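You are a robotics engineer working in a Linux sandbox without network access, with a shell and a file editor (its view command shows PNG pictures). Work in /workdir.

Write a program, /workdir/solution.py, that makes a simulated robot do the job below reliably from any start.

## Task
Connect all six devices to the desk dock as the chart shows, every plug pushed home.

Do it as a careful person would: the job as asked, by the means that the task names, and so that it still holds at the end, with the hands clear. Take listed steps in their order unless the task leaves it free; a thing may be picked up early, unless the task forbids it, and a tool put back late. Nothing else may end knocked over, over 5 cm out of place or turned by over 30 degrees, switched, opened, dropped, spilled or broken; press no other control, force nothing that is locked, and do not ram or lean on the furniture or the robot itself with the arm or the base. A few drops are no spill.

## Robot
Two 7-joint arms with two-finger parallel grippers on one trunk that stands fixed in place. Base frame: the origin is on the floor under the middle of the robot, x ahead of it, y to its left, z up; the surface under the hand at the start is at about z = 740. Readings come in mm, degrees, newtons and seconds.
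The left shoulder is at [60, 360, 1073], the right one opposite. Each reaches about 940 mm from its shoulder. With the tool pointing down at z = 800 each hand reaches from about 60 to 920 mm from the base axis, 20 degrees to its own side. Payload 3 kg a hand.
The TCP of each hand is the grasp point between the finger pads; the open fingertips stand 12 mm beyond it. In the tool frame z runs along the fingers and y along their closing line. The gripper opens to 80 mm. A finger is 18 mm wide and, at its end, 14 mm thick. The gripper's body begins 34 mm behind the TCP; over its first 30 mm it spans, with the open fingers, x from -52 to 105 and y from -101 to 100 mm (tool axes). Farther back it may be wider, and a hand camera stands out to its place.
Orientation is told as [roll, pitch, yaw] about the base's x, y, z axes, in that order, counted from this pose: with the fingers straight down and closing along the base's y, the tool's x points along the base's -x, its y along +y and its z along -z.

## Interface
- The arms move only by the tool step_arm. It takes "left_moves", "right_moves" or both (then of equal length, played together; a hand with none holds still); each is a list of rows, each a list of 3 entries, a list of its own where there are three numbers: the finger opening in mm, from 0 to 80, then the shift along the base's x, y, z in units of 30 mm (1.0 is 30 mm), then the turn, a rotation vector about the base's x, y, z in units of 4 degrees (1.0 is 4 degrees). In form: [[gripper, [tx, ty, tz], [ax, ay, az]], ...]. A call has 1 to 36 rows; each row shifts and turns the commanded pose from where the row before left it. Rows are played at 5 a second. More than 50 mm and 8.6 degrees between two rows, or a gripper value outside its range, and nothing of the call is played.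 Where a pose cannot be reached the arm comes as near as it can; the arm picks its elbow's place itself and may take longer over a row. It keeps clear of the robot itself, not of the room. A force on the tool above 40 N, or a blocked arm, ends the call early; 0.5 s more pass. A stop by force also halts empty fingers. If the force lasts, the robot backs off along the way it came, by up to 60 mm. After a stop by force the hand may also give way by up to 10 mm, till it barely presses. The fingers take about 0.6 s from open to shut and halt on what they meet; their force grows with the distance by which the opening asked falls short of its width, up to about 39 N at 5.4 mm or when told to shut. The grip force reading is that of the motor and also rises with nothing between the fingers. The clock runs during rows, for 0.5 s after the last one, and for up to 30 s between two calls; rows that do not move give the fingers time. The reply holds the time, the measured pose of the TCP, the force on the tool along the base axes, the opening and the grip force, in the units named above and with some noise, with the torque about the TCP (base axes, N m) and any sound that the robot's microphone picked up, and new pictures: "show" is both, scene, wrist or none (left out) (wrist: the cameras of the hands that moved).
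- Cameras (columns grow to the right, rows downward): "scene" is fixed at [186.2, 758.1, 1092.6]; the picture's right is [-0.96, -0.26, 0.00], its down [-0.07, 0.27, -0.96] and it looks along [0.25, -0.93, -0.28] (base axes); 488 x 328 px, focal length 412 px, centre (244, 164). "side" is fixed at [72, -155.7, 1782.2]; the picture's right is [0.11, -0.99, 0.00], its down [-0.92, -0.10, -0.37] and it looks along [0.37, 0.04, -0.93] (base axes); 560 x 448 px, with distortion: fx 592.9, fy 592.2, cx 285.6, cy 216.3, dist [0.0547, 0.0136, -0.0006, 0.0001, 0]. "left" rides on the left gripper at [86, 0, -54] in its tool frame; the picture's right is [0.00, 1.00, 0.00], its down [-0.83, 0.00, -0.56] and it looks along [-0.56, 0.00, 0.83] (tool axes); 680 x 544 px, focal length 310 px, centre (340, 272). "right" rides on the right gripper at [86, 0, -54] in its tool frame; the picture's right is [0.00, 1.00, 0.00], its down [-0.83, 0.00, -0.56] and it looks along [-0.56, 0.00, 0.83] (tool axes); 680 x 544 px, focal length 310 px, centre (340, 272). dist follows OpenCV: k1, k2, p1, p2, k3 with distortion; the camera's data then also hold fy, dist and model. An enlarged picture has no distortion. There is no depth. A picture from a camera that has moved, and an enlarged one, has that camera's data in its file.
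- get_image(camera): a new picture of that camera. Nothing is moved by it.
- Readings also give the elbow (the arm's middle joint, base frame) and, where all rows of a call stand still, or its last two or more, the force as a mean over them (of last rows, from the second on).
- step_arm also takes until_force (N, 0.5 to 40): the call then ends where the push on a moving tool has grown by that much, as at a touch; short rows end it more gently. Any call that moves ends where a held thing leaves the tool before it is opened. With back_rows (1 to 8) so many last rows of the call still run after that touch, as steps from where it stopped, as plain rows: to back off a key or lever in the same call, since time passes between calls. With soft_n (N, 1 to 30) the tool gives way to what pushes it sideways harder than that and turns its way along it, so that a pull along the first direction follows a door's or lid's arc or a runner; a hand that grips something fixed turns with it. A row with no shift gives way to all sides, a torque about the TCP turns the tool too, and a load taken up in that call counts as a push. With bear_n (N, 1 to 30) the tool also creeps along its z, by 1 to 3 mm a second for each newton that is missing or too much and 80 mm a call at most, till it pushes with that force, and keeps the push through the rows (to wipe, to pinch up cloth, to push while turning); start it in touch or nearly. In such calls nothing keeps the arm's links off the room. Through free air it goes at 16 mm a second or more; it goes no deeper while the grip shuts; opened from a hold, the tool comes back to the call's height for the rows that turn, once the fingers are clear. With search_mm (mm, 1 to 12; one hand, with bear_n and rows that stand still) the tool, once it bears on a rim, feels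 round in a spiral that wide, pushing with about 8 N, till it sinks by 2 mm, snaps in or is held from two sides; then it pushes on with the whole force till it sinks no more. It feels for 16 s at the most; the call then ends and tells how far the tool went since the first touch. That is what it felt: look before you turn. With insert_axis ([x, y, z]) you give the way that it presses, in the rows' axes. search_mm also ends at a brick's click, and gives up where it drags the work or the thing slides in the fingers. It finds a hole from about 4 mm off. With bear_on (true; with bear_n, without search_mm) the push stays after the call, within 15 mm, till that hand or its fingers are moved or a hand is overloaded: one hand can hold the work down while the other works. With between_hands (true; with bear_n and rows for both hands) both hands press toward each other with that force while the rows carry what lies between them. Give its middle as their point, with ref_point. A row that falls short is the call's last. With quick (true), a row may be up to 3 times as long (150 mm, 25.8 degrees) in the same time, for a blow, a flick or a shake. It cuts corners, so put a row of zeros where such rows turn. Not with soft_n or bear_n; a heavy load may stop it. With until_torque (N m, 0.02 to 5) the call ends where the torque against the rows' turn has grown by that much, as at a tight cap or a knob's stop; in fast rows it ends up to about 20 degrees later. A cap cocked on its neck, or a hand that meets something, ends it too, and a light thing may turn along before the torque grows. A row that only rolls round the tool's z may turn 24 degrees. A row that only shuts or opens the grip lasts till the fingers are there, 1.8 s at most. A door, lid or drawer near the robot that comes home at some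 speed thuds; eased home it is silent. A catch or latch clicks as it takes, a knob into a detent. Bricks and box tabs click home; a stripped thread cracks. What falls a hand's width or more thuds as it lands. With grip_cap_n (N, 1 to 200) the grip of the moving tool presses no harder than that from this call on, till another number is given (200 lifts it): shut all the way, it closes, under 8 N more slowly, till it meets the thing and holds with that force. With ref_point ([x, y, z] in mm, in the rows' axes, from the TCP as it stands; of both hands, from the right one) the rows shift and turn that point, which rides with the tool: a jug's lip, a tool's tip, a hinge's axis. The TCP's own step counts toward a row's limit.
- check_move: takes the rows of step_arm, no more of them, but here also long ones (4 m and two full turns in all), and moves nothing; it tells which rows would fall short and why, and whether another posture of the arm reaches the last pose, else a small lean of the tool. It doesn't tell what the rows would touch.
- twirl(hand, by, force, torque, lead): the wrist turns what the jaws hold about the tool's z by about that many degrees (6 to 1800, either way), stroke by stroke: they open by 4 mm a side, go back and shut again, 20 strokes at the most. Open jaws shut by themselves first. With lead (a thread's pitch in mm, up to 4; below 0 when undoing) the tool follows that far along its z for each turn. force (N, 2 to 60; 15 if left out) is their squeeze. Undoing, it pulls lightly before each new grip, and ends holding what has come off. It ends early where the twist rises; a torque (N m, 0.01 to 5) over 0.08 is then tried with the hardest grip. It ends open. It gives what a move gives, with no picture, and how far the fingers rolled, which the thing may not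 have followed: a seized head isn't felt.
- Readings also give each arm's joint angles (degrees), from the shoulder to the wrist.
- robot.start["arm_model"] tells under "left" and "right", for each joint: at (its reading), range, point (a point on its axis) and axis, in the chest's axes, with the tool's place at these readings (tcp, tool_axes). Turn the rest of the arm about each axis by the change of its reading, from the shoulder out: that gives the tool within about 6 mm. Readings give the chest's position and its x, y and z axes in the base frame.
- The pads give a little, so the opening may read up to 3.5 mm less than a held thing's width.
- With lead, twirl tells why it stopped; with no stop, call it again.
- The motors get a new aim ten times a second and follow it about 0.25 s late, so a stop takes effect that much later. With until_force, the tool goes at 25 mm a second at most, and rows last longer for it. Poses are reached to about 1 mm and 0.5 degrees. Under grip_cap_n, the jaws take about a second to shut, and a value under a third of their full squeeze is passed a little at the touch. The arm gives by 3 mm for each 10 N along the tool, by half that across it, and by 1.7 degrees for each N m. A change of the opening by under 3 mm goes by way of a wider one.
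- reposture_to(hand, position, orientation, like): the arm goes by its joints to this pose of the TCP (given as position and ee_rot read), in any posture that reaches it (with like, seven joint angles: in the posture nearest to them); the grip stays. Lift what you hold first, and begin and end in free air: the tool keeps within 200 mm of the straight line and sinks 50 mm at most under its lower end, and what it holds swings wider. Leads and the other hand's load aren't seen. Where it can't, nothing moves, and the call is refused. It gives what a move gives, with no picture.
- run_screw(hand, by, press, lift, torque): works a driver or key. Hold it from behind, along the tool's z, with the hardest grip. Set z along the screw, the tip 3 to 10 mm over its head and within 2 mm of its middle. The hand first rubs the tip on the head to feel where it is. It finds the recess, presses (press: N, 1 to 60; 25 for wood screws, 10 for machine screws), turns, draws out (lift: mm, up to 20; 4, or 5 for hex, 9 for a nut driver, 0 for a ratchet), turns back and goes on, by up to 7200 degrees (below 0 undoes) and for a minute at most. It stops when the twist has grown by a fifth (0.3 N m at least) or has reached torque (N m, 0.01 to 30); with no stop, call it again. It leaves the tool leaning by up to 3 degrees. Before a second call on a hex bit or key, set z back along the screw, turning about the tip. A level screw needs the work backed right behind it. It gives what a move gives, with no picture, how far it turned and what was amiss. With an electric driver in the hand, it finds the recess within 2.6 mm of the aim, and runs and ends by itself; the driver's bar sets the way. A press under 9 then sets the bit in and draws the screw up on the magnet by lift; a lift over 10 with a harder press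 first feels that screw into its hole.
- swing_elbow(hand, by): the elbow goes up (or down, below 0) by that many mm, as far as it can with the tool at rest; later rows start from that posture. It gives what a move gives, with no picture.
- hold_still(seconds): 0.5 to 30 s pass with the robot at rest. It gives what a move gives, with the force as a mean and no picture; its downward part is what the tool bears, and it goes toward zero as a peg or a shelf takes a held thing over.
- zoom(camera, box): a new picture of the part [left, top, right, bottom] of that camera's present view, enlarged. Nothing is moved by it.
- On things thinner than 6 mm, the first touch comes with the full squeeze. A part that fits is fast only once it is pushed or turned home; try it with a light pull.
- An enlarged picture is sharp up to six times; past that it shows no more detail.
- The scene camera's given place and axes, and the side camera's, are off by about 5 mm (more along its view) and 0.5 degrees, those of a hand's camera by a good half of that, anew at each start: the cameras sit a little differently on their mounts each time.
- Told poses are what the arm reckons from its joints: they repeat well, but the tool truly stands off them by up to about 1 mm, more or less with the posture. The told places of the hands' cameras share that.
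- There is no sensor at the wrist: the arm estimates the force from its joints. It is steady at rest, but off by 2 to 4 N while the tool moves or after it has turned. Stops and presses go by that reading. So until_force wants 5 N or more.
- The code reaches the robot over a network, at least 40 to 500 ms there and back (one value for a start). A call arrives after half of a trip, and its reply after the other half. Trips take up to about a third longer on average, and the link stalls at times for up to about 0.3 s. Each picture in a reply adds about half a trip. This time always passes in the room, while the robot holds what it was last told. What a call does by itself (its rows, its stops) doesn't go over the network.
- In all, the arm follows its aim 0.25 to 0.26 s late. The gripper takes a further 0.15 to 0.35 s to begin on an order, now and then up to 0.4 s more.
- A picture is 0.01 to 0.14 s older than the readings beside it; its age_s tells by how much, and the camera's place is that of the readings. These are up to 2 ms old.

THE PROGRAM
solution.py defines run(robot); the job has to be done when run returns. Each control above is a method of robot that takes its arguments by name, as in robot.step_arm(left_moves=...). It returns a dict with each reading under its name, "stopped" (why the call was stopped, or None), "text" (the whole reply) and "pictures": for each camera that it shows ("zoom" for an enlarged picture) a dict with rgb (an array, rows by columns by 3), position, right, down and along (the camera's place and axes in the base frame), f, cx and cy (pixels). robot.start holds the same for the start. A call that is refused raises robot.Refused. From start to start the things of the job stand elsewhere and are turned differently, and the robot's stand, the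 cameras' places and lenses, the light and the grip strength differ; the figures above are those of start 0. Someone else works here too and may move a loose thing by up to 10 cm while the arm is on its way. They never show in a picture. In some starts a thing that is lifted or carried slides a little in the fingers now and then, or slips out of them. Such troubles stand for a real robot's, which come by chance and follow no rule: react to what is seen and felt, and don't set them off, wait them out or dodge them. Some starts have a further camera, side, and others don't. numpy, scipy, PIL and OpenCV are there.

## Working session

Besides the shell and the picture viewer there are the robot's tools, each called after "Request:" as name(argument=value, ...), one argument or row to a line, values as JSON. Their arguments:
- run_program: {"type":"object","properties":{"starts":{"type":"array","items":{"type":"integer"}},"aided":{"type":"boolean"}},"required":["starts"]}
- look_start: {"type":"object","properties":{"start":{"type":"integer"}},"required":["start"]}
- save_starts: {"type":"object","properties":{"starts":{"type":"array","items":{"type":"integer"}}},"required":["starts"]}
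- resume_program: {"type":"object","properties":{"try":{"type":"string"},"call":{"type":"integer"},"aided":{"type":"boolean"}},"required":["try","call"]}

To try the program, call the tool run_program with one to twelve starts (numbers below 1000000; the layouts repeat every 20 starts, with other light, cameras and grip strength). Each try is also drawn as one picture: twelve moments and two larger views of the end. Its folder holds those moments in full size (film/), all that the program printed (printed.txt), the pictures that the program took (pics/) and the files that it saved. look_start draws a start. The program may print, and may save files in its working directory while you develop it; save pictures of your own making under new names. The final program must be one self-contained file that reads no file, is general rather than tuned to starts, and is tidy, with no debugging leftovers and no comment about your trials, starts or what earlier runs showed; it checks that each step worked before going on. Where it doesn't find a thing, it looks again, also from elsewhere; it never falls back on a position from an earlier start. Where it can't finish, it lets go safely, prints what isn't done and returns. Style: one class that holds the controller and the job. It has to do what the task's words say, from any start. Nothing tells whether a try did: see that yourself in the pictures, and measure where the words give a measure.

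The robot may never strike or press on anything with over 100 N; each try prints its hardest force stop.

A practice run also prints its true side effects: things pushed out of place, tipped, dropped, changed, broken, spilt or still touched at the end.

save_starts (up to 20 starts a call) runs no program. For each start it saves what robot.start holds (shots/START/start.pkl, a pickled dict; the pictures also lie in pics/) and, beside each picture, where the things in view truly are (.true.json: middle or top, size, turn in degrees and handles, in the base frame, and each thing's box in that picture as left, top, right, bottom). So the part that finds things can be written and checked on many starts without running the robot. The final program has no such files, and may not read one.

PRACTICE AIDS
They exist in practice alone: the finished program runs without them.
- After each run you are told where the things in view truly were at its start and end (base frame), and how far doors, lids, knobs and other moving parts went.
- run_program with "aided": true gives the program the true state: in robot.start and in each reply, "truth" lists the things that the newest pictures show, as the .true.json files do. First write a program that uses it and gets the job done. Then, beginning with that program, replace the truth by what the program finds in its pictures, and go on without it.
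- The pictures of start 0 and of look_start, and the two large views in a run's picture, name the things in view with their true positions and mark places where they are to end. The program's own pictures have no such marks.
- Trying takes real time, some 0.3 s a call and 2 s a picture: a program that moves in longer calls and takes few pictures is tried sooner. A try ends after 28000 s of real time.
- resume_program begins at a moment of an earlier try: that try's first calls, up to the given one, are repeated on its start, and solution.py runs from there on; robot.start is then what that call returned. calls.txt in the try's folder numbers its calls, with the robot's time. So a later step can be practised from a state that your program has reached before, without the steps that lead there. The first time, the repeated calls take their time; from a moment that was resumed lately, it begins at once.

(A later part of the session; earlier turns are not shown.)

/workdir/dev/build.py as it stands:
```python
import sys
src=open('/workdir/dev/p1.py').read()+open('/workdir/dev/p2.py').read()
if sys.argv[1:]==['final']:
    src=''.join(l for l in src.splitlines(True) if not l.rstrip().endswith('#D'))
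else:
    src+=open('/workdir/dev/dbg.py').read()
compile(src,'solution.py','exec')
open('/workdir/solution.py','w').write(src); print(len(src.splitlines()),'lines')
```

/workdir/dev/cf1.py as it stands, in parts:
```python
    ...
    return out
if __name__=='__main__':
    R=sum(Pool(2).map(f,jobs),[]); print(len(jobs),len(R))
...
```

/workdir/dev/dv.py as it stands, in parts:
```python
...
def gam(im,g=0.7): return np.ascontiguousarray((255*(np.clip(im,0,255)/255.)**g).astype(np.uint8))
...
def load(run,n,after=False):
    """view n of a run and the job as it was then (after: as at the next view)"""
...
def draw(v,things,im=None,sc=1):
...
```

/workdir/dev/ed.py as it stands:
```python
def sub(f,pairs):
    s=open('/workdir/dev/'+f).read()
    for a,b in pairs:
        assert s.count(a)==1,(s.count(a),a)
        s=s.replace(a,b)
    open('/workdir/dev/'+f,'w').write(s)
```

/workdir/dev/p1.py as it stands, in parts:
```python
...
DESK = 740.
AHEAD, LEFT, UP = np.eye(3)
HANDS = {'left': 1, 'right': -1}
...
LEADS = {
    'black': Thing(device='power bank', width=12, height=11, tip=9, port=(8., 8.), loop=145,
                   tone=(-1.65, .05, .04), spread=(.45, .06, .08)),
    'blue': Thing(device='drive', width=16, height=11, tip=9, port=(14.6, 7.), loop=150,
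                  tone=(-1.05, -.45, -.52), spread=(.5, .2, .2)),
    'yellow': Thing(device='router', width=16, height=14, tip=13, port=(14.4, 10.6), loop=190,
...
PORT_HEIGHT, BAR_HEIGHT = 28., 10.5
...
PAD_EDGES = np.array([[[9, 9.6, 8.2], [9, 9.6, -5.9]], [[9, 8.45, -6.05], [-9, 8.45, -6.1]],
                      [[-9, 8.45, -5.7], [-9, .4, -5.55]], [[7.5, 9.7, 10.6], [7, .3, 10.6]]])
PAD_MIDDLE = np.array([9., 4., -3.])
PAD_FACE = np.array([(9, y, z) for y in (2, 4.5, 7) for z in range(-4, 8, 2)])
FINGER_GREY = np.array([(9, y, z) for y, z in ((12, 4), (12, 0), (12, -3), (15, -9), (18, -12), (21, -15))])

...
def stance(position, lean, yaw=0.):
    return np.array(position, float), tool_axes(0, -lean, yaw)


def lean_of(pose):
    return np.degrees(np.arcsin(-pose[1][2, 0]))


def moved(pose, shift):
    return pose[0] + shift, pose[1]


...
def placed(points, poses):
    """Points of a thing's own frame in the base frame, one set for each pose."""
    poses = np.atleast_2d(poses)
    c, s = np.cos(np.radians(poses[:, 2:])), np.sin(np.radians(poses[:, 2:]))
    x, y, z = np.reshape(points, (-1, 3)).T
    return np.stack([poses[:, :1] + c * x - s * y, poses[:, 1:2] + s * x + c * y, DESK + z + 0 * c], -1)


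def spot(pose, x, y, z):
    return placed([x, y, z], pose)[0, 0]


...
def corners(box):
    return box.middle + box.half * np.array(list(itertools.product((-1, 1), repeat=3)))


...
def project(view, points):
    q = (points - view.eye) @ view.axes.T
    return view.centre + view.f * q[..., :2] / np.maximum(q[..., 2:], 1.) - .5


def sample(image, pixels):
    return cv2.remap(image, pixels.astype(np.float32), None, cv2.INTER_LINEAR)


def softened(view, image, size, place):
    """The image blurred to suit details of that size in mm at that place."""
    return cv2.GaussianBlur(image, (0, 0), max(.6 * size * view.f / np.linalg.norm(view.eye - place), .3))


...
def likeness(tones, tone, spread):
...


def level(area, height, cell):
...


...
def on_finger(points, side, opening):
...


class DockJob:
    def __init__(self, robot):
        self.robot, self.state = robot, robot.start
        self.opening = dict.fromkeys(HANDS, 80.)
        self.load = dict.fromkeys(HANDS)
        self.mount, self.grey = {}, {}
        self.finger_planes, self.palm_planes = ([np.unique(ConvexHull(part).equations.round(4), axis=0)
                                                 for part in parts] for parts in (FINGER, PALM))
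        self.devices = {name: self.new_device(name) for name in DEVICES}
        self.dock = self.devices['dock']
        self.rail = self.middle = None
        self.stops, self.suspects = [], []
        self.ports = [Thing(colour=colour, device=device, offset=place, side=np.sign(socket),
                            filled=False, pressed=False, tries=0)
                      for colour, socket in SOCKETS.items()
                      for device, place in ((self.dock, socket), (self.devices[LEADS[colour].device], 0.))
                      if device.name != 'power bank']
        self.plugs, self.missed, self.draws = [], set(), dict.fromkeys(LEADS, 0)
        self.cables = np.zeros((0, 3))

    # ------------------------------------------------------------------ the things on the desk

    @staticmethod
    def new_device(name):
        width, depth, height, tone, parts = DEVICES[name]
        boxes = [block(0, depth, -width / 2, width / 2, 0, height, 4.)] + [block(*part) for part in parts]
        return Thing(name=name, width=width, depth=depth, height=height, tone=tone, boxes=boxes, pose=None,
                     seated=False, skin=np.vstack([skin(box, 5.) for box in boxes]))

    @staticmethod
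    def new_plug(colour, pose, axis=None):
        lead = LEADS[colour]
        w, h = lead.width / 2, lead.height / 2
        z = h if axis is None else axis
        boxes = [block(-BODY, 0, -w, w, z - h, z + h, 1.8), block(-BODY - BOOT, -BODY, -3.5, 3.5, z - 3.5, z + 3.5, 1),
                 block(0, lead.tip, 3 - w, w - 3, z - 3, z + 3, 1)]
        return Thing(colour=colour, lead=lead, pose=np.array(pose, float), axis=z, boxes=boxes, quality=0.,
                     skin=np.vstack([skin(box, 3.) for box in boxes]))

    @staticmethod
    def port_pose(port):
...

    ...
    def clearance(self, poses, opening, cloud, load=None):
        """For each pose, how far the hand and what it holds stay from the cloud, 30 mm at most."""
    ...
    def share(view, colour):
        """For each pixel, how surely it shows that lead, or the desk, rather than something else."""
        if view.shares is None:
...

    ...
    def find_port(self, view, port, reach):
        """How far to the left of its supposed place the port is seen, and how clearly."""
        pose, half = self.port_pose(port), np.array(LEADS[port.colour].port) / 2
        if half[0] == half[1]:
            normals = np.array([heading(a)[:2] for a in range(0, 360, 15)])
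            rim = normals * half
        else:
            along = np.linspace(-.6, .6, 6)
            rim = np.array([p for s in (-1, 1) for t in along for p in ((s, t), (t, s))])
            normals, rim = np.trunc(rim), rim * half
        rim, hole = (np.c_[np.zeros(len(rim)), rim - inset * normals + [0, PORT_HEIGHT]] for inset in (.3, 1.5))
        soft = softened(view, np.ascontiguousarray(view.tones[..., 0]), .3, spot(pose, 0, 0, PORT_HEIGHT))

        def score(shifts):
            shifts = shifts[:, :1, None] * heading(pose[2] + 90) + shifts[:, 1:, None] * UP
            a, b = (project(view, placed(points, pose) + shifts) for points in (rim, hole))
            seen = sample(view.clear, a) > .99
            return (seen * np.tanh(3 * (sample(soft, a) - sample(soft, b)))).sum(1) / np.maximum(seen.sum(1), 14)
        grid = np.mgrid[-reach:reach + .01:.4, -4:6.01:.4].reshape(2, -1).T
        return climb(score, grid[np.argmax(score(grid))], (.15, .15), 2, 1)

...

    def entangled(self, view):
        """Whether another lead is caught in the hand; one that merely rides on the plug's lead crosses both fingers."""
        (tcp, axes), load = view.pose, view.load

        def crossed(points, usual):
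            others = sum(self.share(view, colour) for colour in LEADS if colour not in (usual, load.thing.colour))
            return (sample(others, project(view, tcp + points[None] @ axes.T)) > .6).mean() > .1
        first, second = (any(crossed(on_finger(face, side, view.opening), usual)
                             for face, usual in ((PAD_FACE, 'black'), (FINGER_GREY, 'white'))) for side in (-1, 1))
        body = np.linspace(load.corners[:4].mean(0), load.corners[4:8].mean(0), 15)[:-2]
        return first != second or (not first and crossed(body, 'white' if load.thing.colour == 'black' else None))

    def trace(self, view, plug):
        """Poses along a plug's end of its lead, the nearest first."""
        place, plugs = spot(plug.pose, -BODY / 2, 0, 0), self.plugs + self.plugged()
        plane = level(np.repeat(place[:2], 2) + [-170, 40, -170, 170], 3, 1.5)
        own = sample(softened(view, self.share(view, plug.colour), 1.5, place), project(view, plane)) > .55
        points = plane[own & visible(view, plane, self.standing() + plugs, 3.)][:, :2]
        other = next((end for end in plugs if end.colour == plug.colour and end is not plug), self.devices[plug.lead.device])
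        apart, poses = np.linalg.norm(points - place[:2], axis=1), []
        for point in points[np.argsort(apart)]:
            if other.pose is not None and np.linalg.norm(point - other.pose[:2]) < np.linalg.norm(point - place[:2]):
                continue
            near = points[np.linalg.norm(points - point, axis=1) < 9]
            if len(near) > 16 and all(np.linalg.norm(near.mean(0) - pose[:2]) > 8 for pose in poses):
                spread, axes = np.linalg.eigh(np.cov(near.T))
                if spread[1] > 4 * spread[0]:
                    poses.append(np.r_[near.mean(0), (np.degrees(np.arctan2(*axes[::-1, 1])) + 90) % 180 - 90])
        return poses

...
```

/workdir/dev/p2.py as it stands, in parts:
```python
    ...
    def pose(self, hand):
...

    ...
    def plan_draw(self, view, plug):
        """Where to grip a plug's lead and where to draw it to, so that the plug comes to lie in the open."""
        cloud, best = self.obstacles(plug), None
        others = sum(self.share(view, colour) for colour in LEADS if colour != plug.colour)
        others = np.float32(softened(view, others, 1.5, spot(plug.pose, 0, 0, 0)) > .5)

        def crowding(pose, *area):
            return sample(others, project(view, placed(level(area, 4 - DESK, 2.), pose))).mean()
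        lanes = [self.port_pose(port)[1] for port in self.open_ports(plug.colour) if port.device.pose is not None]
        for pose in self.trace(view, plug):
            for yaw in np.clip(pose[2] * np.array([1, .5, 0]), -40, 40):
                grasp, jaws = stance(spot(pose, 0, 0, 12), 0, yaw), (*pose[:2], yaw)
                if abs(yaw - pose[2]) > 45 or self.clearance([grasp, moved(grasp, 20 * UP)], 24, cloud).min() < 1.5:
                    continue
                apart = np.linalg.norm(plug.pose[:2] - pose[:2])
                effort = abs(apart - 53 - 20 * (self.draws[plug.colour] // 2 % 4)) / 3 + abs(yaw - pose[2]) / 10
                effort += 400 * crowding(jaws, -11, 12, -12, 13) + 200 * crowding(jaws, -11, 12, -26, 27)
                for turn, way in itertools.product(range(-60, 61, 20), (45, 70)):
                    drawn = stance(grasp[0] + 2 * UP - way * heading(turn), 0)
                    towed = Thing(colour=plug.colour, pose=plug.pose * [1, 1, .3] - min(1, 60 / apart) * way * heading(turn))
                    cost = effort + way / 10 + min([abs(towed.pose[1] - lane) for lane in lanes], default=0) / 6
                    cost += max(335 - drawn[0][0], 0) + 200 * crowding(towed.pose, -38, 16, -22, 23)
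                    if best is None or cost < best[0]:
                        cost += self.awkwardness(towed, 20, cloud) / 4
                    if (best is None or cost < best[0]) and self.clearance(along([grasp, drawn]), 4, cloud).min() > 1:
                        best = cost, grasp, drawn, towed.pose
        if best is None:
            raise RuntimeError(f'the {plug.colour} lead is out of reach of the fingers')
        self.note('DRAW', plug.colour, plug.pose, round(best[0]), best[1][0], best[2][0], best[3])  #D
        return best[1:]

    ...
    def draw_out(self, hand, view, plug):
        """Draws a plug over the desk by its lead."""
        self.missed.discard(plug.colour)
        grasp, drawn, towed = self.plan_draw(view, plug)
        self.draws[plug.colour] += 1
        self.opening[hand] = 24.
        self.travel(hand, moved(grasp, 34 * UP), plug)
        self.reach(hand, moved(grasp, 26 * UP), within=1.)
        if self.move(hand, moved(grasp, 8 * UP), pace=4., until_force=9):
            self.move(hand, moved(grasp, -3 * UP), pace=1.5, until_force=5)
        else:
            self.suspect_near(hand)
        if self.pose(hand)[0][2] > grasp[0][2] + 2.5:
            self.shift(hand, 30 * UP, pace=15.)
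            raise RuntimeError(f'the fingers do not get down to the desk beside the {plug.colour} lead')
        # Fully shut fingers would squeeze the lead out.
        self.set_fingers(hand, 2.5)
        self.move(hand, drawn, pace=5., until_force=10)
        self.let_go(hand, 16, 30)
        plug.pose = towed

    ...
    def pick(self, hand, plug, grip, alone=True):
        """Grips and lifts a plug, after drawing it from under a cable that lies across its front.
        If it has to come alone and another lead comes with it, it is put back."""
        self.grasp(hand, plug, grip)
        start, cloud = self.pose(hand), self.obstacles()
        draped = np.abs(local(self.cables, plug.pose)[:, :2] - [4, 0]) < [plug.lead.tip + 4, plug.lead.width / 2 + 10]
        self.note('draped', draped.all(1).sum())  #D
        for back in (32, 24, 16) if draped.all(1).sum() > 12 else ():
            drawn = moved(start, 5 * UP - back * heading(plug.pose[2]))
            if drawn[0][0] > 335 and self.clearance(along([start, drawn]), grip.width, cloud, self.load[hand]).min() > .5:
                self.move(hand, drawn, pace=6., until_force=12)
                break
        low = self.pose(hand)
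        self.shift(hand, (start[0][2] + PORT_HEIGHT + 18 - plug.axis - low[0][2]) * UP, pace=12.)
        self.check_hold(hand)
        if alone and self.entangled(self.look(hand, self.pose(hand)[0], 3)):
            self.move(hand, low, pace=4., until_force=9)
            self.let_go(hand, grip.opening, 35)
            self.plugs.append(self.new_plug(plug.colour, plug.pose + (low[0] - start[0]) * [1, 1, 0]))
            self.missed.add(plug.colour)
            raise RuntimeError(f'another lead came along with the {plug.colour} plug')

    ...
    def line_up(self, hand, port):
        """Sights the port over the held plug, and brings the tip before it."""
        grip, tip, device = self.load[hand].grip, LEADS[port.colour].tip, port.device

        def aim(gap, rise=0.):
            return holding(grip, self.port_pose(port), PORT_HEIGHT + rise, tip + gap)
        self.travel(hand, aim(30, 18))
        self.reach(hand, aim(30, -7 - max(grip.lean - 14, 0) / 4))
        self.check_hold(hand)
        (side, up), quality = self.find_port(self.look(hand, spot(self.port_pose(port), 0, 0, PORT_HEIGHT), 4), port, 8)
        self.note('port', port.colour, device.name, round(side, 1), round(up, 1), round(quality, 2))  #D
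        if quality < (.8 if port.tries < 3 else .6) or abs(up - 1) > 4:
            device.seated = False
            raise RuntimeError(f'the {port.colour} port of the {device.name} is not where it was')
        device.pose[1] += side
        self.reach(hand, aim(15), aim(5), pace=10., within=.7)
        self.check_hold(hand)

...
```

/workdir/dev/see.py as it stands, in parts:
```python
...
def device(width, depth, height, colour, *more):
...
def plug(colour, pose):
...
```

View /workdir/v/a.png

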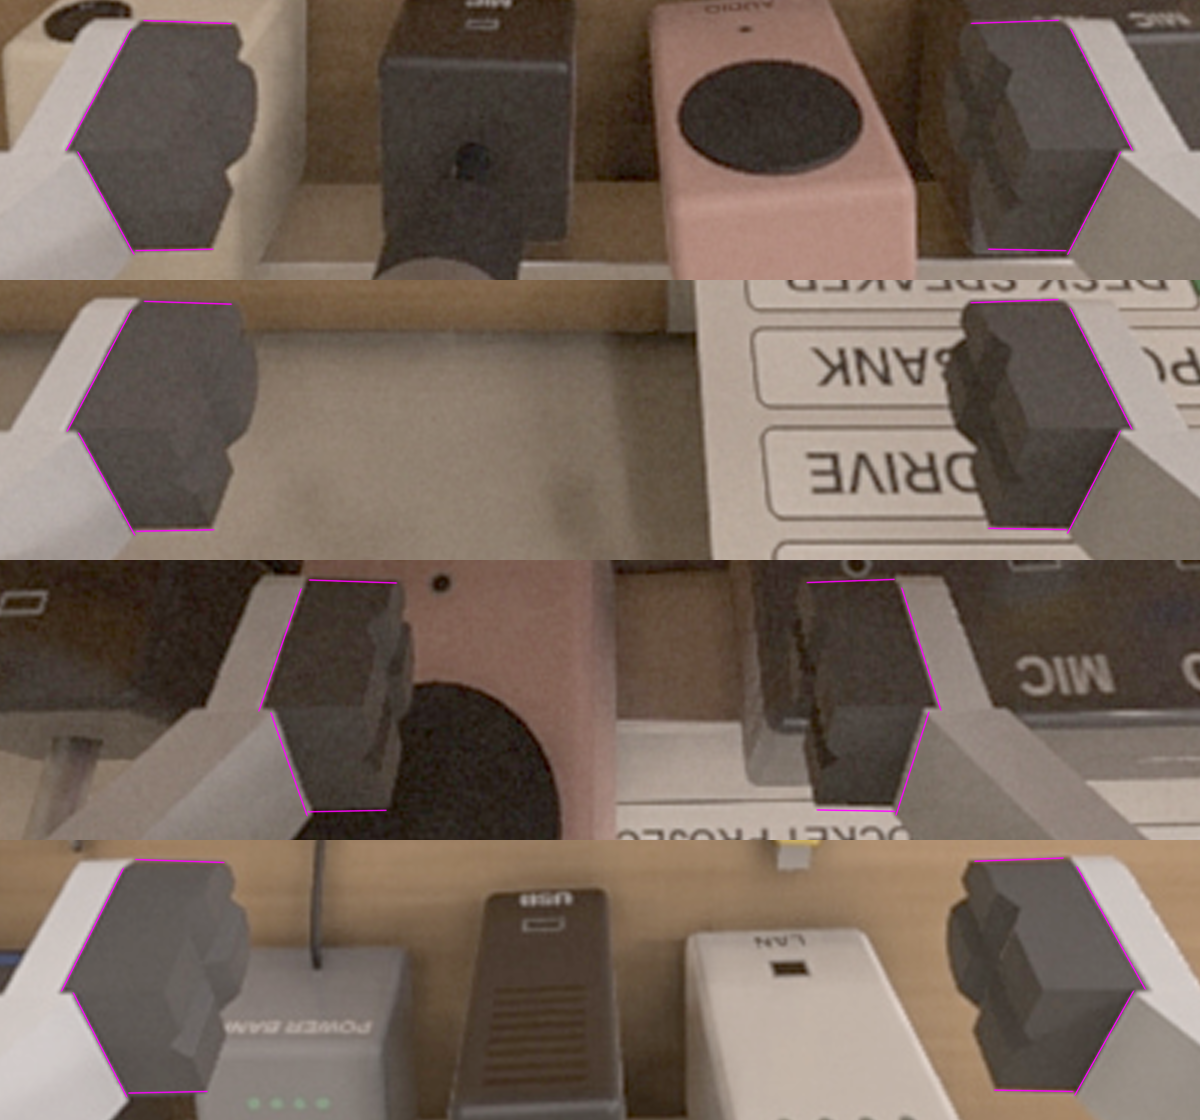

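```bash
cd /workdir/dev; cat > m2.py <<'E'
from dv import *
ims=[]
for run,n,c,d in [a.split(':') for a in sys.argv[1:]]:
    J,v=load(run,int(n)); tcp,axes=v.pose
    im=gam(v.rgb[:,:,::-1],.6)
    def line(p,col):
        u=project(v,p); cv2.polylines(im,[(u*16).astype(np.int32)],False,col,1,cv2.LINE_AA,4)
    for side in (-1,1):
        for a,b in PAD_EDGES: line(tcp+on_finger(np.array([a,b]),side,v.opening)@axes.T,(255,0,255))
    port=[p for p in J.ports if p.colour==c and p.device.name.startswith(d)][0]
    w,h=np.array(LEADS[c].port)/2
    line(placed([(0,a*w,PORT_HEIGHT+b*h) for a,b in ((1,1),(1,-1),(-1,-1),(-1,1),(1,1))],J.port_pose(port))[0],(0,255,0))
    im=draw(v,[port.device],im)
    print(run,n,v.hand,v.f,v.centre,v.rgb.shape,tcp,lean_of(v.pose),port.device.pose,J.rail); ims.append(im[::-1,::-1])
cv2.imwrite('/workdir/v/a.png',np.vstack([np.hstack(ims[i:i+2]) for i in range(0,len(ims),2)]))
E
python m2.py 026_109:25:green:dock 026_109:71:red:dock 026_109:59:green:spe 026_109:36:blue:dock; ls ../runs/026_start109/pics | head -5; cat ../runs/026_start109/pics/$(ls ../runs/026_start109/pics | grep right.*json | head -1)
```

```text
026_109 25 right 1238.4 [ 344. -436.] (544, 680, 3) [ 492.5 -151.7  770.1] 14.199999999999998 [557.06 -56.8    0.  ] 639.0631477150001
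026_109 71 right 1238.4 [ 344. -424.] (544, 680, 3) [ 499.2 -113.1  770.3] 14.1 [556.96 -56.2    0.  ] 639.1631477150002
026_109 59 right 1238.4 [ 340. -248.] (544, 680, 3) [ 489.2 -248.4  766. ] 35.800000000000004 [ 559.46 -248.28    0.  ] 639.1631477150002
026_109 36 left 1238.4 [ 336. -420.] (544, 680, 3) [498.1  -0.2 771.1] 13.999999999999996 [557.16 -56.6    0.  ] 639.1631477150002
000_left.json
000_left.png
000_right.json
000_right.png
000_scene.json
{"position": [431.3, -180.6, 1126.6], "right": [-0.0001, 1.0, -0.0053], "down": [0.8251, 0.003, 0.565], "along": [0.565, -0.0043, -0.8251], "f": 309.6, "cx": 340.0, "cy": 272.0, "age_s": 0.049}
```

View /workdir/v/a.png

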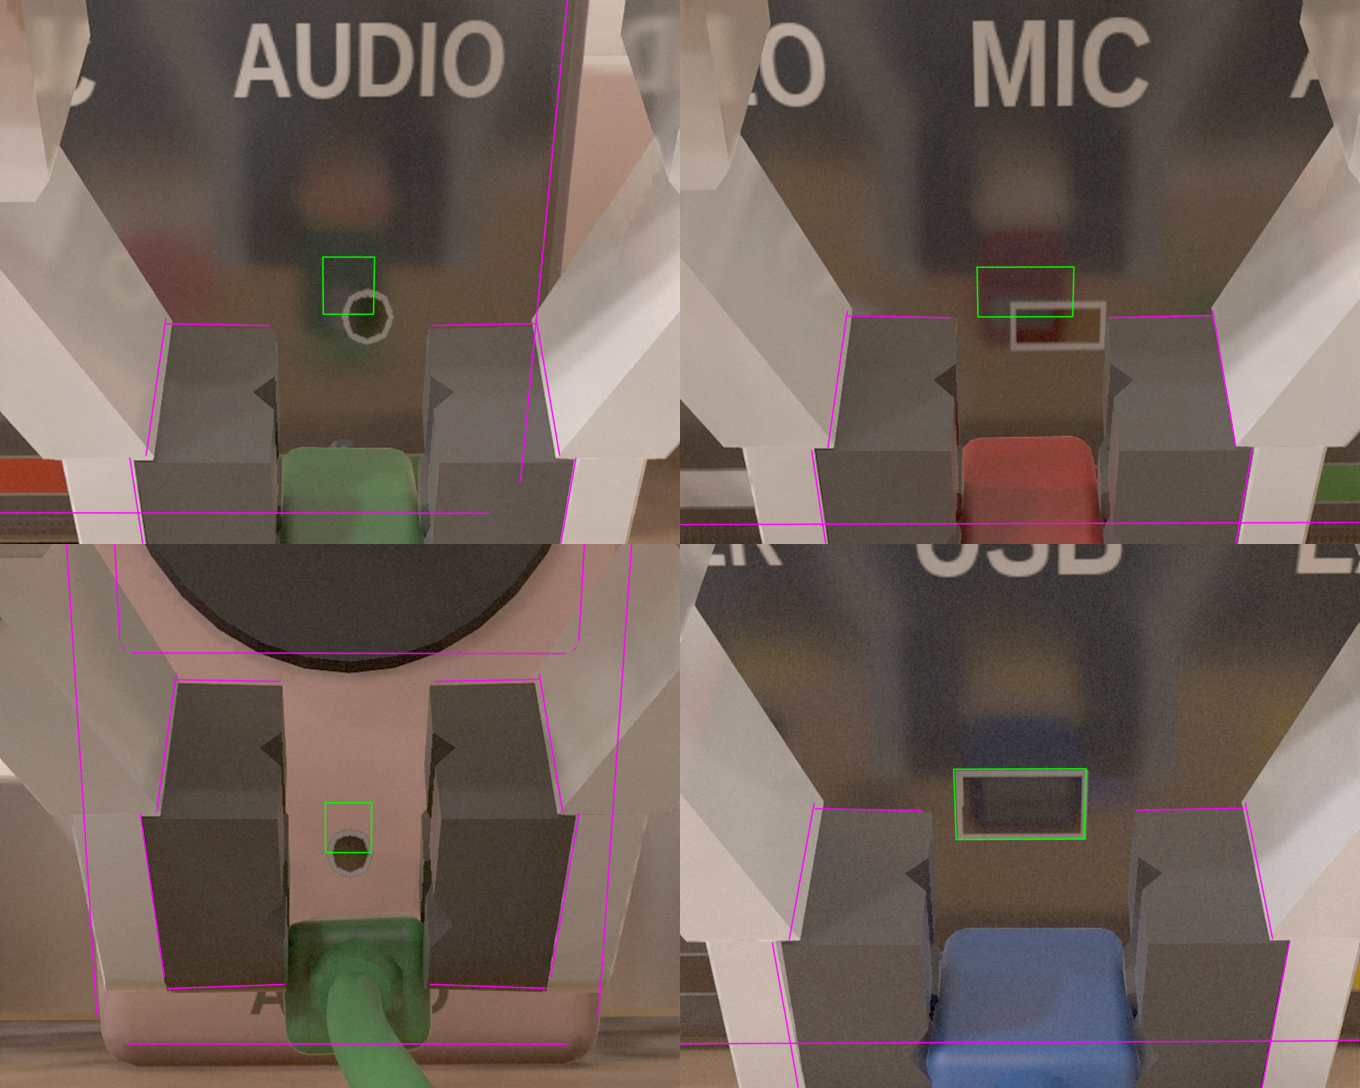

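```bash
cd /workdir/dev; cat t10.py; python t10.py 026_111:45 026_111:55 026_105:62 026_105:81 026_112:66 026_105:43; grep -E '^gripped|^pushed' ../runs/026_start109/log.txt | head -24
```

```text
from dv import *
import re
DockJob.loud=1
ims=[];Ls=[]
for a in sys.argv[1:]:
    run,n=a.split(':'); n=int(n)
    J,v=load(run,n,True); J0,_=load(run,n)
    for k,d in J.devices.items(): d.pose=J0.devices[k].pose
    for p,q in zip(J.ports,J0.ports): p.filled=q.filled
    J.plugs=J0.plugs
    L=open(rdir(run)+'/log.txt').read().split(f'VIEW {n} ')[1]
    m=re.search(r'sighted (\w+) .*-> \[(.*)\]',L); p=[float(x) for x in m[2].split()]
    J.loud=0; J.scan([v],np.array([p[0]-104,min(p[0]+116,J.rail),p[1]-140,p[1]+140]),.42); J.loud=1
    plug=min(J.loose(m[1]),key=lambda q:np.abs(q.pose-p)[:2].sum())
    im=draw(v,[plug]); t=time.time()
    tr=J.trace(v,plug)
    for q in tr: cv2.circle(im,tuple(project(v,spot(q,0,0,3)).astype(int).tolist()),2,(0,255,0),-1)
    try:
        g,d,tw=J.plan_draw(v,plug)
        im=draw(v,[J.new_plug(plug.colour,tw)],im)
        for pose,op,col in ((g,24,(255,255,0)),(d,3,(0,255,255))):
            for s in (-1,1):
                pts=pose[0]+on_finger(np.array([(-9,0,11.7),(9,0,11.7),(9,14,11.7),(-9,14,11.7)]),s,op)@pose[1].T
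                cv2.polylines(im,[project(v,pts).astype(np.int32)],True,col,1)
    except RuntimeError as e: print(e)
    print(a,'covered',J.covered(v,plug),'t',round(time.time()-t,1))
    ims.append(im[::-1,::-1].copy()); Ls.append(a)
mont(ims,4,'/workdir/v/a.png',0.68,Ls)
DRAW red [ 426.62 -101.13   11.  ] 24 [ 357.14 -117.33  752.  ] [334.64 -78.36 754.  ] [407.7  -68.35   3.3 ]
026_111:45 covered True t 0.7
DRAW red [ 395.55 -106.05    7.5 ] 44 [ 342.21 -116.01  752.  ] [319.71 -77.03 754.  ] [373.05 -67.08   2.25]
026_111:55 covered True t 0.5
DRAW green [ 468.07 -338.7    -2.5 ] 51 [ 414.81 -335.68  752.  ] [ 392.31 -296.71  754.  ] [ 445.57 -299.73   -0.75]
026_105:62 covered False t 0.7
DRAW red [ 483.32 -104.98   10.  ] 34 [ 430.25 -116.05  752.  ] [376.63 -71.06 754.  ] [429.7  -59.98   3.  ]
026_105:81 covered False t 0.6
DRAW green [ 495.2 -238.1   -5. ] 11 [ 443.25 -232.88  752.  ] [ 420.75 -193.91  754.  ] [ 472.7  -199.13   -1.5 ]
026_112:66 covered False t 0.6
DRAW blue [398.67 226.25  35.  ] 37 [363.24 201.04 752.  ] [340.74 162.07 754.  ] [376.17 187.28  10.5 ]
026_105:43 covered False t 0.4
pushed dock short -11.9 [-1.2, -0.4, 0.9] True
pushed power bank short 8.9 [-4.2, -1.4, -0.8] False
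pushed drive short 1.2 [-1.5, -0.6, 0.8] True
pushed router short -0.9 [-10.4, 0.2, 0.2] False
pushed projector short 2.7 [1.9, 0.4, 0.3] True
pushed projector short 2.5 [-3.0, -0.8, -0.8] True
pushed projector short 2.4 [-13.4, -1.7, 0.9] False
pushed projector short 2.6 [-24.5, 8.2, 0.7] False
pushed microphone short 3.4 [1.7, 0.9, -0.8] True
pushed speaker short 1.6 [0.4, -0.6, 1.3] True
gripped -0.2 ahead -20.1 high -0.3 [-0.8, 0.5, 0.6]
pushed dock short -2.1 [-2.3, 0.0, -0.2] True
gripped -0.2 ahead -19.9 high 0.9 [0.5, -0.9, -0.5]
gripped -0.6 ahead -19.9 high 0.4 [0.4, -0.2, 0.9]
gripped -0.6 ahead -24.5 high 0.2 [-0.4, -0.2, 0.0]
gripped -0.6 ahead -19.8 high -0.0 [0.1, 0.1, 2.7]
gripped -0.6 ahead -23.5 high 1.5 [-0.2, 0.2, -0.4]
pushed router short -0.5 [-13.7, -0.1, -0.1] False
gripped -0.6 ahead -23.1 high 1.4 [1.2, -2.2, 5.2]
gripped -0.5 ahead -19.3 high 0.2 [1.2, 3.6, -0.7]
gripped -0.5 ahead -20.4 high 0.9 [1.0, -1.0, -1.0]
gripped -0.8 ahead -26.1 high -0.1 [-1.0, -0.4, -0.1]
pushed dock short -1.9 [-1.4, -1.0, -1.1] True
gripped -0.2 ahead -19.8 high 0.6 [-2.0, -0.4, 1.8]
```

View /workdir/v/a.png

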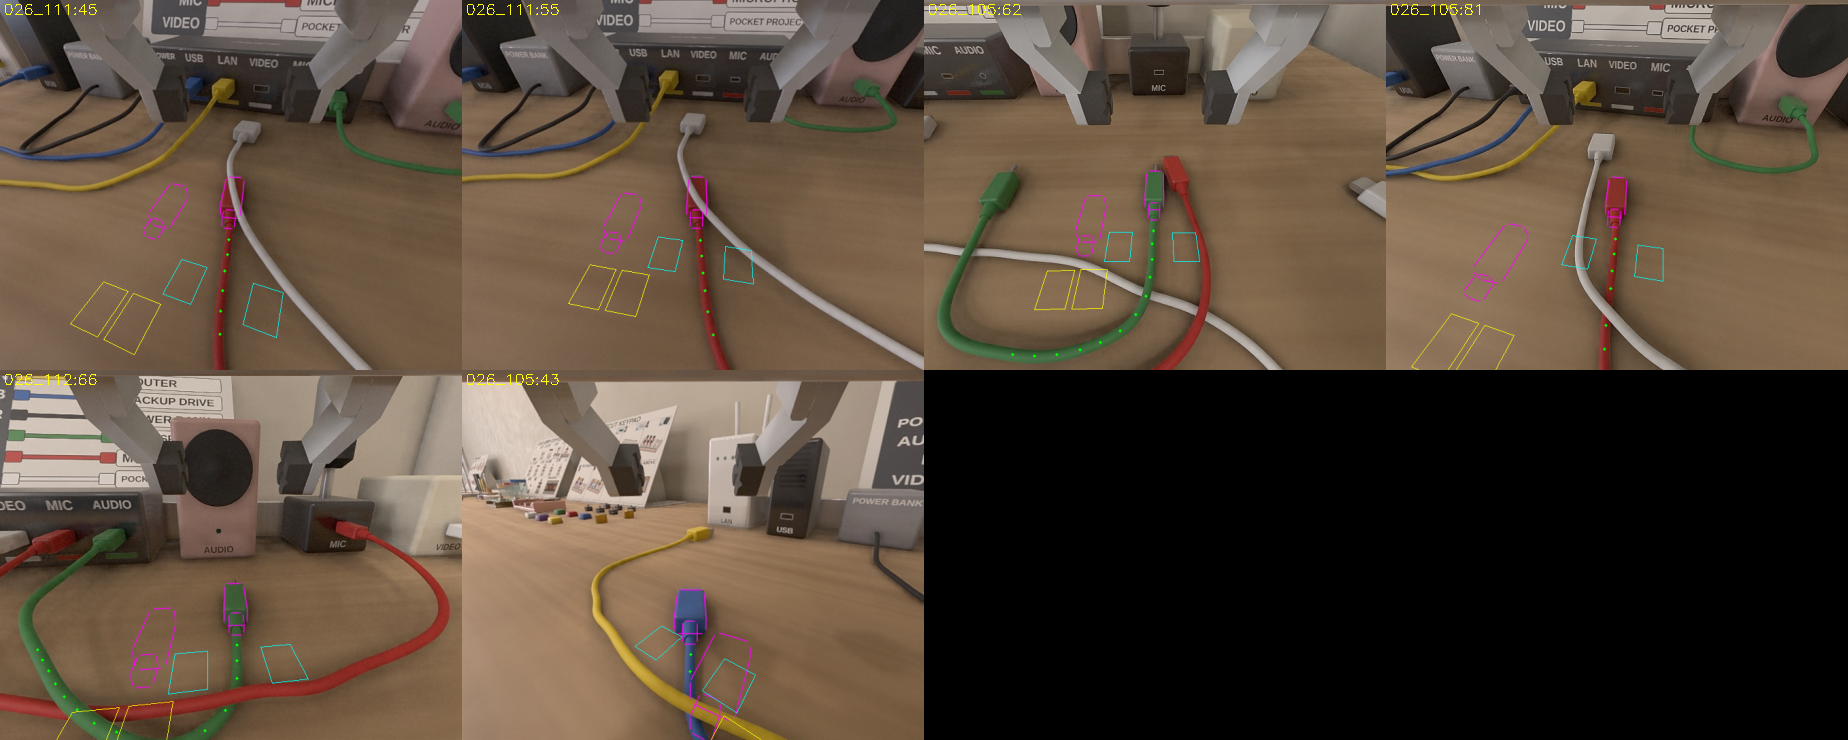

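```bash
cd /workdir/dev; cat > cv4.py <<'E'
from dv import *
from multiprocessing import Pool
jobs=[]
for f in sorted(glob.glob('../runs/02[0246]*/log.txt')):
    v=0; run=f.split('/')[2].replace('start',''); dr=False
    for l in open(f):
        if l.startswith('VIEW'):
            v=int(l.split()[1])
            if dr and run>'026': jobs.append((run,v,'pick'))
            dr=False
        if l.startswith('draped'): dr=True
        if l.startswith('port ') and run<'026': jobs.append((run,v,'port'))
def feat(j):
    run,n,kind=j; J,v=load(run,n)
    if not v.load: return None
    (tcp,axes),L=v.pose,v.load; c=L.corners[:8]; own=L.thing.colour
    # corners order: x,y,z product(-1,1)
    s,t=np.meshgrid(np.linspace(.1,.85,16),np.linspace(.15,.85,7))
    top=c[1]+s[...,None]*(c[5]-c[1])+t[...,None]*(c[3]-c[1])
    px=project(v,tcp+top@axes.T)
    depth=abs(px[0,-1,1]-px[0,0,1])/v.f*100
    inside=((px>0)&(px<[679,543])).all(-1)
    T=sample(v.tones,px)
    out={k:float(((likeness(T,l.tone,l.spread)>.25)&inside).mean()) for k,l in LEADS.items() if k!=own}
    k=max(out,key=out.get)
    return run,n,kind,own,round(lean_of(v.pose)),round(depth,1),round(inside.mean(),2),k,round(out[k],2)
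if __name__=='__main__':
    R=[r for r in Pool(2).map(feat,jobs) if r]; print(len(R),sum(r[2]=='pick' for r in R))
    for r in sorted(R,key=lambda r:-r[-1])[:36]: print(*r)
E
python cv4.py
```

```text
586 186
024_72 36 port green 36 0.9 1.0 red 1.0
026_109 94 pick green 36 0.1 1.0 black 1.0
022_72 37 port green 36 0.7 1.0 red 0.97
026_109 123 pick red 32 1.4 1.0 black 0.81
024_81 39 port black 14 7.3 1.0 blue 0.66
026_109 38 pick blue 36 0.6 1.0 black 0.54
026_109 49 pick yellow 36 1.0 1.0 white 0.53
026_109 102 pick red 32 1.4 1.0 black 0.5
026_112 37 pick yellow 36 1.6 1.0 white 0.49
022_91 45 port yellow 14 7.4 1.0 black 0.46
026_109 144 pick red 32 1.4 1.0 black 0.46
026_111 58 pick red 14 7.9 1.0 white 0.4
026_111 48 pick red 14 7.9 1.0 white 0.36
026_111 54 pick red 14 7.9 1.0 white 0.34
024_67 34 port yellow 36 1.0 1.0 white 0.33
026_109 80 pick green 36 0.0 1.0 black 0.32
022_93 45 port yellow 36 0.5 1.0 white 0.3
024_84 37 port blue 36 1.2 1.0 black 0.3
020_64 41 port yellow 36 1.0 1.0 white 0.26
020_76 47 port blue 14 7.6 1.0 black 0.2
026_111 24 pick green 36 0.3 1.0 black 0.2
022_91 42 port yellow 14 7.4 1.0 black 0.19
024_71 34 port yellow 36 1.2 1.0 white 0.19
026_121 63 pick yellow 36 2.0 1.0 white 0.19
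020_67 43 port yellow 36 0.9 1.0 white 0.17
026_112 31 pick blue 36 1.1 1.0 black 0.15
020_73 33 port white 6 10.9 0.38 black 0.13
022_86 43 port yellow 36 0.2 1.0 white 0.12
022_88 44 port yellow 36 0.9 1.0 white 0.12
026_109 58 pick green 36 0.0 1.0 black 0.11
020_69 37 port black 14 8.3 0.75 blue 0.08
020_73 48 port yellow 36 1.0 1.0 white 0.07
020_62 41 port yellow 36 1.1 1.0 white 0.06
020_64 37 port blue 36 0.3 1.0 black 0.06
020_73 44 port blue 36 0.8 1.0 black 0.06
024_84 41 port yellow 36 1.9 1.0 white 0.06
```

```bash
cd /workdir/dev; python - <<'E'
from ed import sub
import re
s=open('p1.py').read()
a=s.index("    def entangled(self, view):"); b=s.index("    def trace(self, view, plug):")
s=s[:a]+'''    @staticmethod
    def entangled(view):
        """Whether another lead lies on top of the held plug, between the fingers."""
        (tcp, axes), (corner, beside, ahead) = view.pose, view.load.corners[[1, 3, 5]]
        top = np.array([[corner + s * (ahead - corner) + t * (beside - corner) for s in np.linspace(.1, .85, 16)]
                        for t in np.linspace(.15, .85, 7)])
        tones = sample(view.tones, project(view, tcp + top @ axes.T))
        return any((likeness(tones, lead.tone, lead.spread) > .25).mean() > .25
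                   for colour, lead in LEADS.items() if colour != view.load.thing.colour)

'''+s[b:]
open('p1.py','w').write(s)
sub('p1.py',[("PAD_FACE = np.array([(9, y, z) for y in (2, 4.5, 7) for z in range(-4, 8, 2)])\n",""),
("        self.plugs, self.missed, self.draws = [], set(), dict.fromkeys(LEADS, 0)\n","        self.plugs, self.missed, self.drawn_at = [], set(), []\n        self.port_rise = dict.fromkeys(HANDS, 0.)\n"),
("np.mgrid[-reach:reach + .01:.4, -4:6.01:.4]","np.mgrid[-reach:reach + .01:.4, -7:8.01:.4]"),
("""How far to the left of its supposed place the port is seen, and how clearly.""","""How far to the left of and above its supposed place the port is seen, and how clearly.""")])
sub('p2.py',[("""        others = sum(self.share(view, colour) for colour in LEADS if colour != plug.colour)
        others = np.float32(softened(view, others, 1.5, spot(plug.pose, 0, 0, 0)) > .5)

        def crowding(pose, *area):
            return sample(others, project(view, placed(level(area, 4 - DESK, 2.), pose))).mean()
""","""        leads = sum(self.share(view, colour) for colour in LEADS)
        leads, others = (np.float32(softened(view, chart, 1.5, spot(plug.pose, 0, 0, 0)) > .5)
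                         for chart in (leads, leads - self.share(view, plug.colour)))

        def crowding(chart, pose, *area):
            return sample(chart, project(view, placed(level(area, 4 - DESK, 2.), pose))).mean()
"""),
("""            for yaw in np.clip(pose[2] * np.array([1, .5, 0]), -40, 40):
                grasp, jaws = stance(spot(pose, 0, 0, 12), 0, yaw), (*pose[:2], yaw)
                if abs(yaw - pose[2]) > 45 or self.clearance([grasp, moved(grasp, 20 * UP)], 24, cloud).min() < 1.5:
                    continue
                apart = np.linalg.norm(plug.pose[:2] - pose[:2])
                effort = abs(apart - 53 - 20 * (self.draws[plug.colour] // 2 % 4)) / 3 + abs(yaw - pose[2]) / 10
                effort += 400 * crowding(jaws, -11, 12, -12, 13) + 200 * crowding(jaws, -11, 12, -26, 27)
""","""            apart = np.linalg.norm(plug.pose[:2] - pose[:2])
            repeats = sum(np.linalg.norm(pose[:2] - place) < 14 for place in self.drawn_at)
            for yaw in np.clip(pose[2] * np.array([1, .5, 0]), -40, 40):
                grasp, jaws = stance(spot(pose, 0, 0, 12), 0, yaw), (*pose[:2], yaw)
                if abs(yaw - pose[2]) > 35 or self.clearance([grasp, moved(grasp, 20 * UP)], 20, cloud).min() < 1.5:
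                    continue
                effort = abs(apart - 53) / 3 + abs(yaw - pose[2]) / 10 + 25 * repeats
                effort += 400 * crowding(others, jaws, -11, 12, -10, 11) + 100 * crowding(others, jaws, -14, 19, -30, 31)
                effort += 300 * (crowding(leads, jaws, -10, 13, -26, -7) + crowding(leads, jaws, -10, 13, 8, 27))
"""),
("200 * crowding(towed.pose, -38, 16, -22, 23)","200 * crowding(others, towed.pose, -38, 16, -22, 23)"),
("""        self.draws[plug.colour] += 1
        self.opening[hand] = 24.
""","""        self.drawn_at.append(grasp[0][:2])
        self.opening[hand] = 20.
"""),
("        if alone and self.entangled(","        if alone and grip.lean < 25 and self.entangled("),
("""        if quality < (.8 if port.tries < 3 else .6) or abs(up - 1) > 4:
            device.seated = False
""","""        # An odd height means that the device has moved, unless this hand saw the same height before.
        clear, usual = quality > (.8 if port.tries < 3 else .6), abs(up - .5) < 4.5 or abs(up - self.port_rise[hand]) < 2
        if clear:
            self.port_rise[hand] = up
        if not (clear and usual):
            device.seated = False
""")])
E
sed -i 's/((g,24,/((g,20,/' t10.py; python t10.py 026_111:45 026_111:55 026_105:62 026_105:81 026_112:66 026_105:43 025_81:1 024_72:44 | grep -v '^DRAW' | tr '\n' ' '
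```

```text
026_111:45 covered True t 0.8 026_111:55 covered True t 0.5 026_105:62 covered False t 0.6 026_105:81 covered False t 0.5 026_112:66 covered False t 0.5 026_105:43 covered False t 0.4 025_81:1 covered False t 0.9 024_72:44 covered False t 0.5 
```

View /workdir/v/a.png

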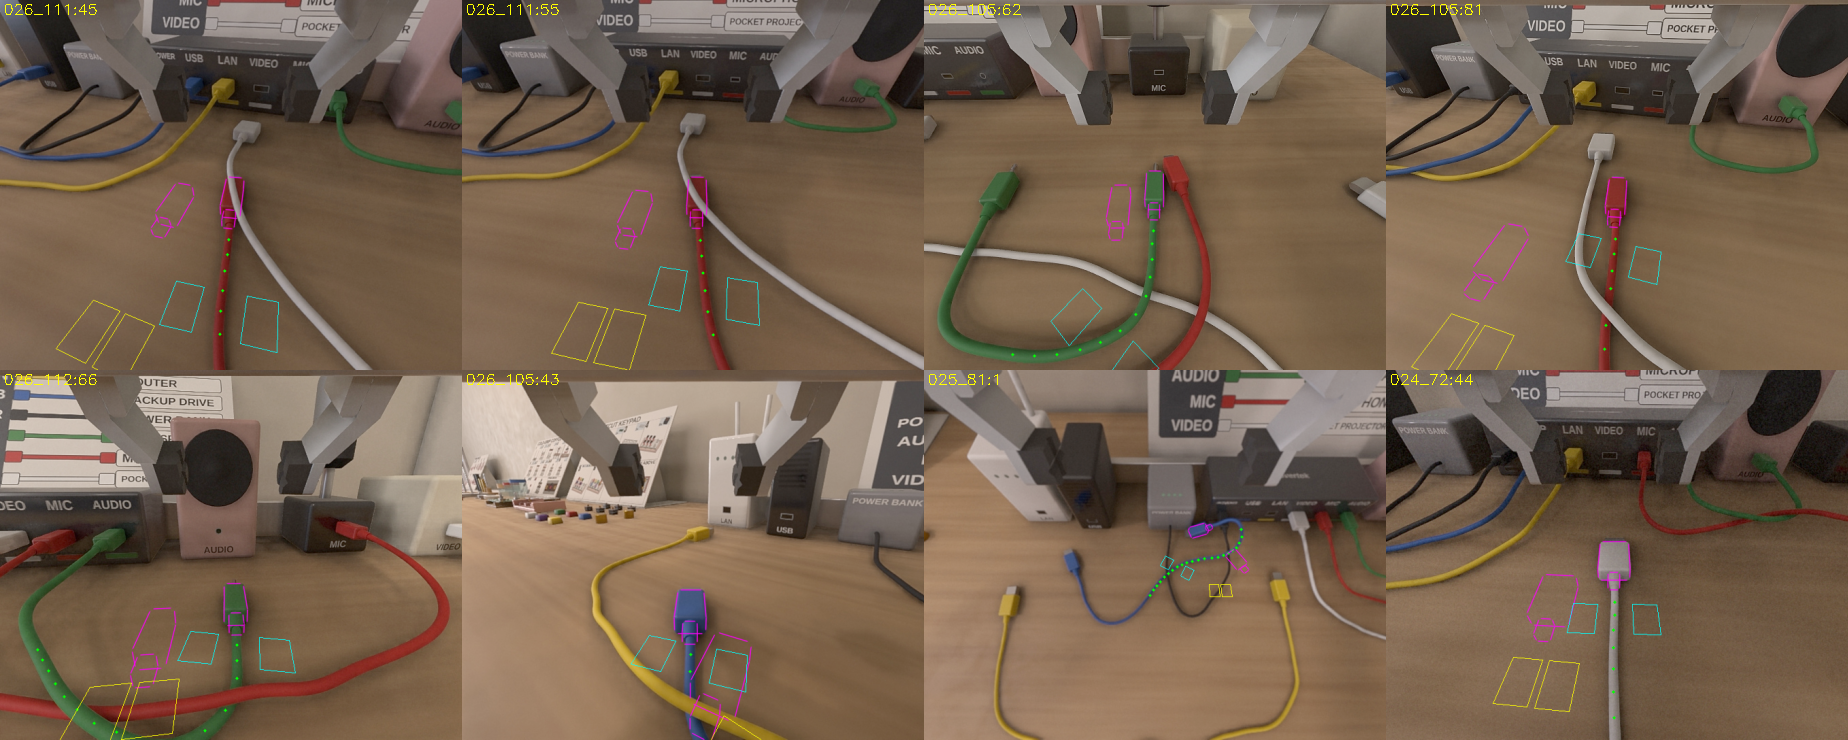

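```bash
cd /workdir/dev; python - <<'E'
from ed import sub
sub('p2.py',[("""            return sample(chart, project(view, placed(level(area, 4 - DESK, 2.), pose))).mean()
""","""            return 1 - sample(chart, project(view, placed(level(area, 4 - DESK, 2.), pose))).mean()
"""),
("""        leads, others = (np.float32(softened(view, chart, 1.5, spot(plug.pose, 0, 0, 0)) > .5)
                         for chart in (leads, leads - self.share(view, plug.colour)))
""","""        bare, lone = (np.float32(softened(view, chart, 1.5, spot(plug.pose, 0, 0, 0)) < .45)
                      for chart in (leads, leads - self.share(view, plug.colour)))
"""),
("400 * crowding(others, jaws, -11, 12, -10, 11) + 100 * crowding(others, jaws, -14, 19, -30, 31)","400 * crowding(lone, jaws, -11, 12, -10, 11) + 100 * crowding(lone, jaws, -14, 19, -30, 31)"),
("300 * (crowding(leads, jaws, -10, 13, -26, -7) + crowding(leads, jaws, -10, 13, 8, 27))","300 * (crowding(bare, jaws, -10, 13, -26, -7) + crowding(bare, jaws, -10, 13, 8, 27))"),
("200 * crowding(others, towed.pose","200 * crowding(lone, towed.pose")])
E
python t10.py 026_111:45 026_111:55 026_105:62 026_105:81 026_112:66 026_105:43 025_81:1 024_72:44 | grep '^DRAW' | cut -c1-110; python build.py; cp ../solution.py sol_027.py
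```

```text
DRAW red [ 426.62 -101.13   11.  ] 34 [ 349.29 -119.25  752.  ] [326.79 -80.28 754.  ] [409.63 -71.69   3.3 ]
DRAW red [ 395.55 -106.05    7.5 ] 56 [ 325.38 -119.96  752.  ] [302.88 -80.99 754.  ] [376.68 -73.36   2.25]
DRAW green [ 468.07 -338.7    -2.5 ] 90 [ 414.81 -335.68  752.  ] [ 392.31 -296.71  754.  ] [ 445.57 -299.73  
DRAW red [ 483.32 -104.98   10.  ] 98 [ 430.25 -116.05  752.  ] [376.63 -71.06 754.  ] [429.7  -59.98   3.  ]
DRAW green [ 495.2 -238.1   -5. ] 13 [ 451.64 -234.03  752.  ] [ 429.14 -195.06  754.  ] [ 472.7  -199.13   -1
DRAW blue [398.67 226.25  35.  ] 82 [363.24 201.04 752.  ] [340.74 240.01 754.  ] [376.17 265.22  10.5 ]
DRAW blue [534.88  82.77 108.  ] 108 [477.72 106.04 752.  ] [442.72  45.41 754.  ] [500.85  23.83  32.4 ]
DRAW white [428.53 -91.85   5.  ] 7 [374.39 -96.97 752.  ] [339.91 -68.05 754.  ] [394.05 -62.92   1.5 ]
1356 lines
```

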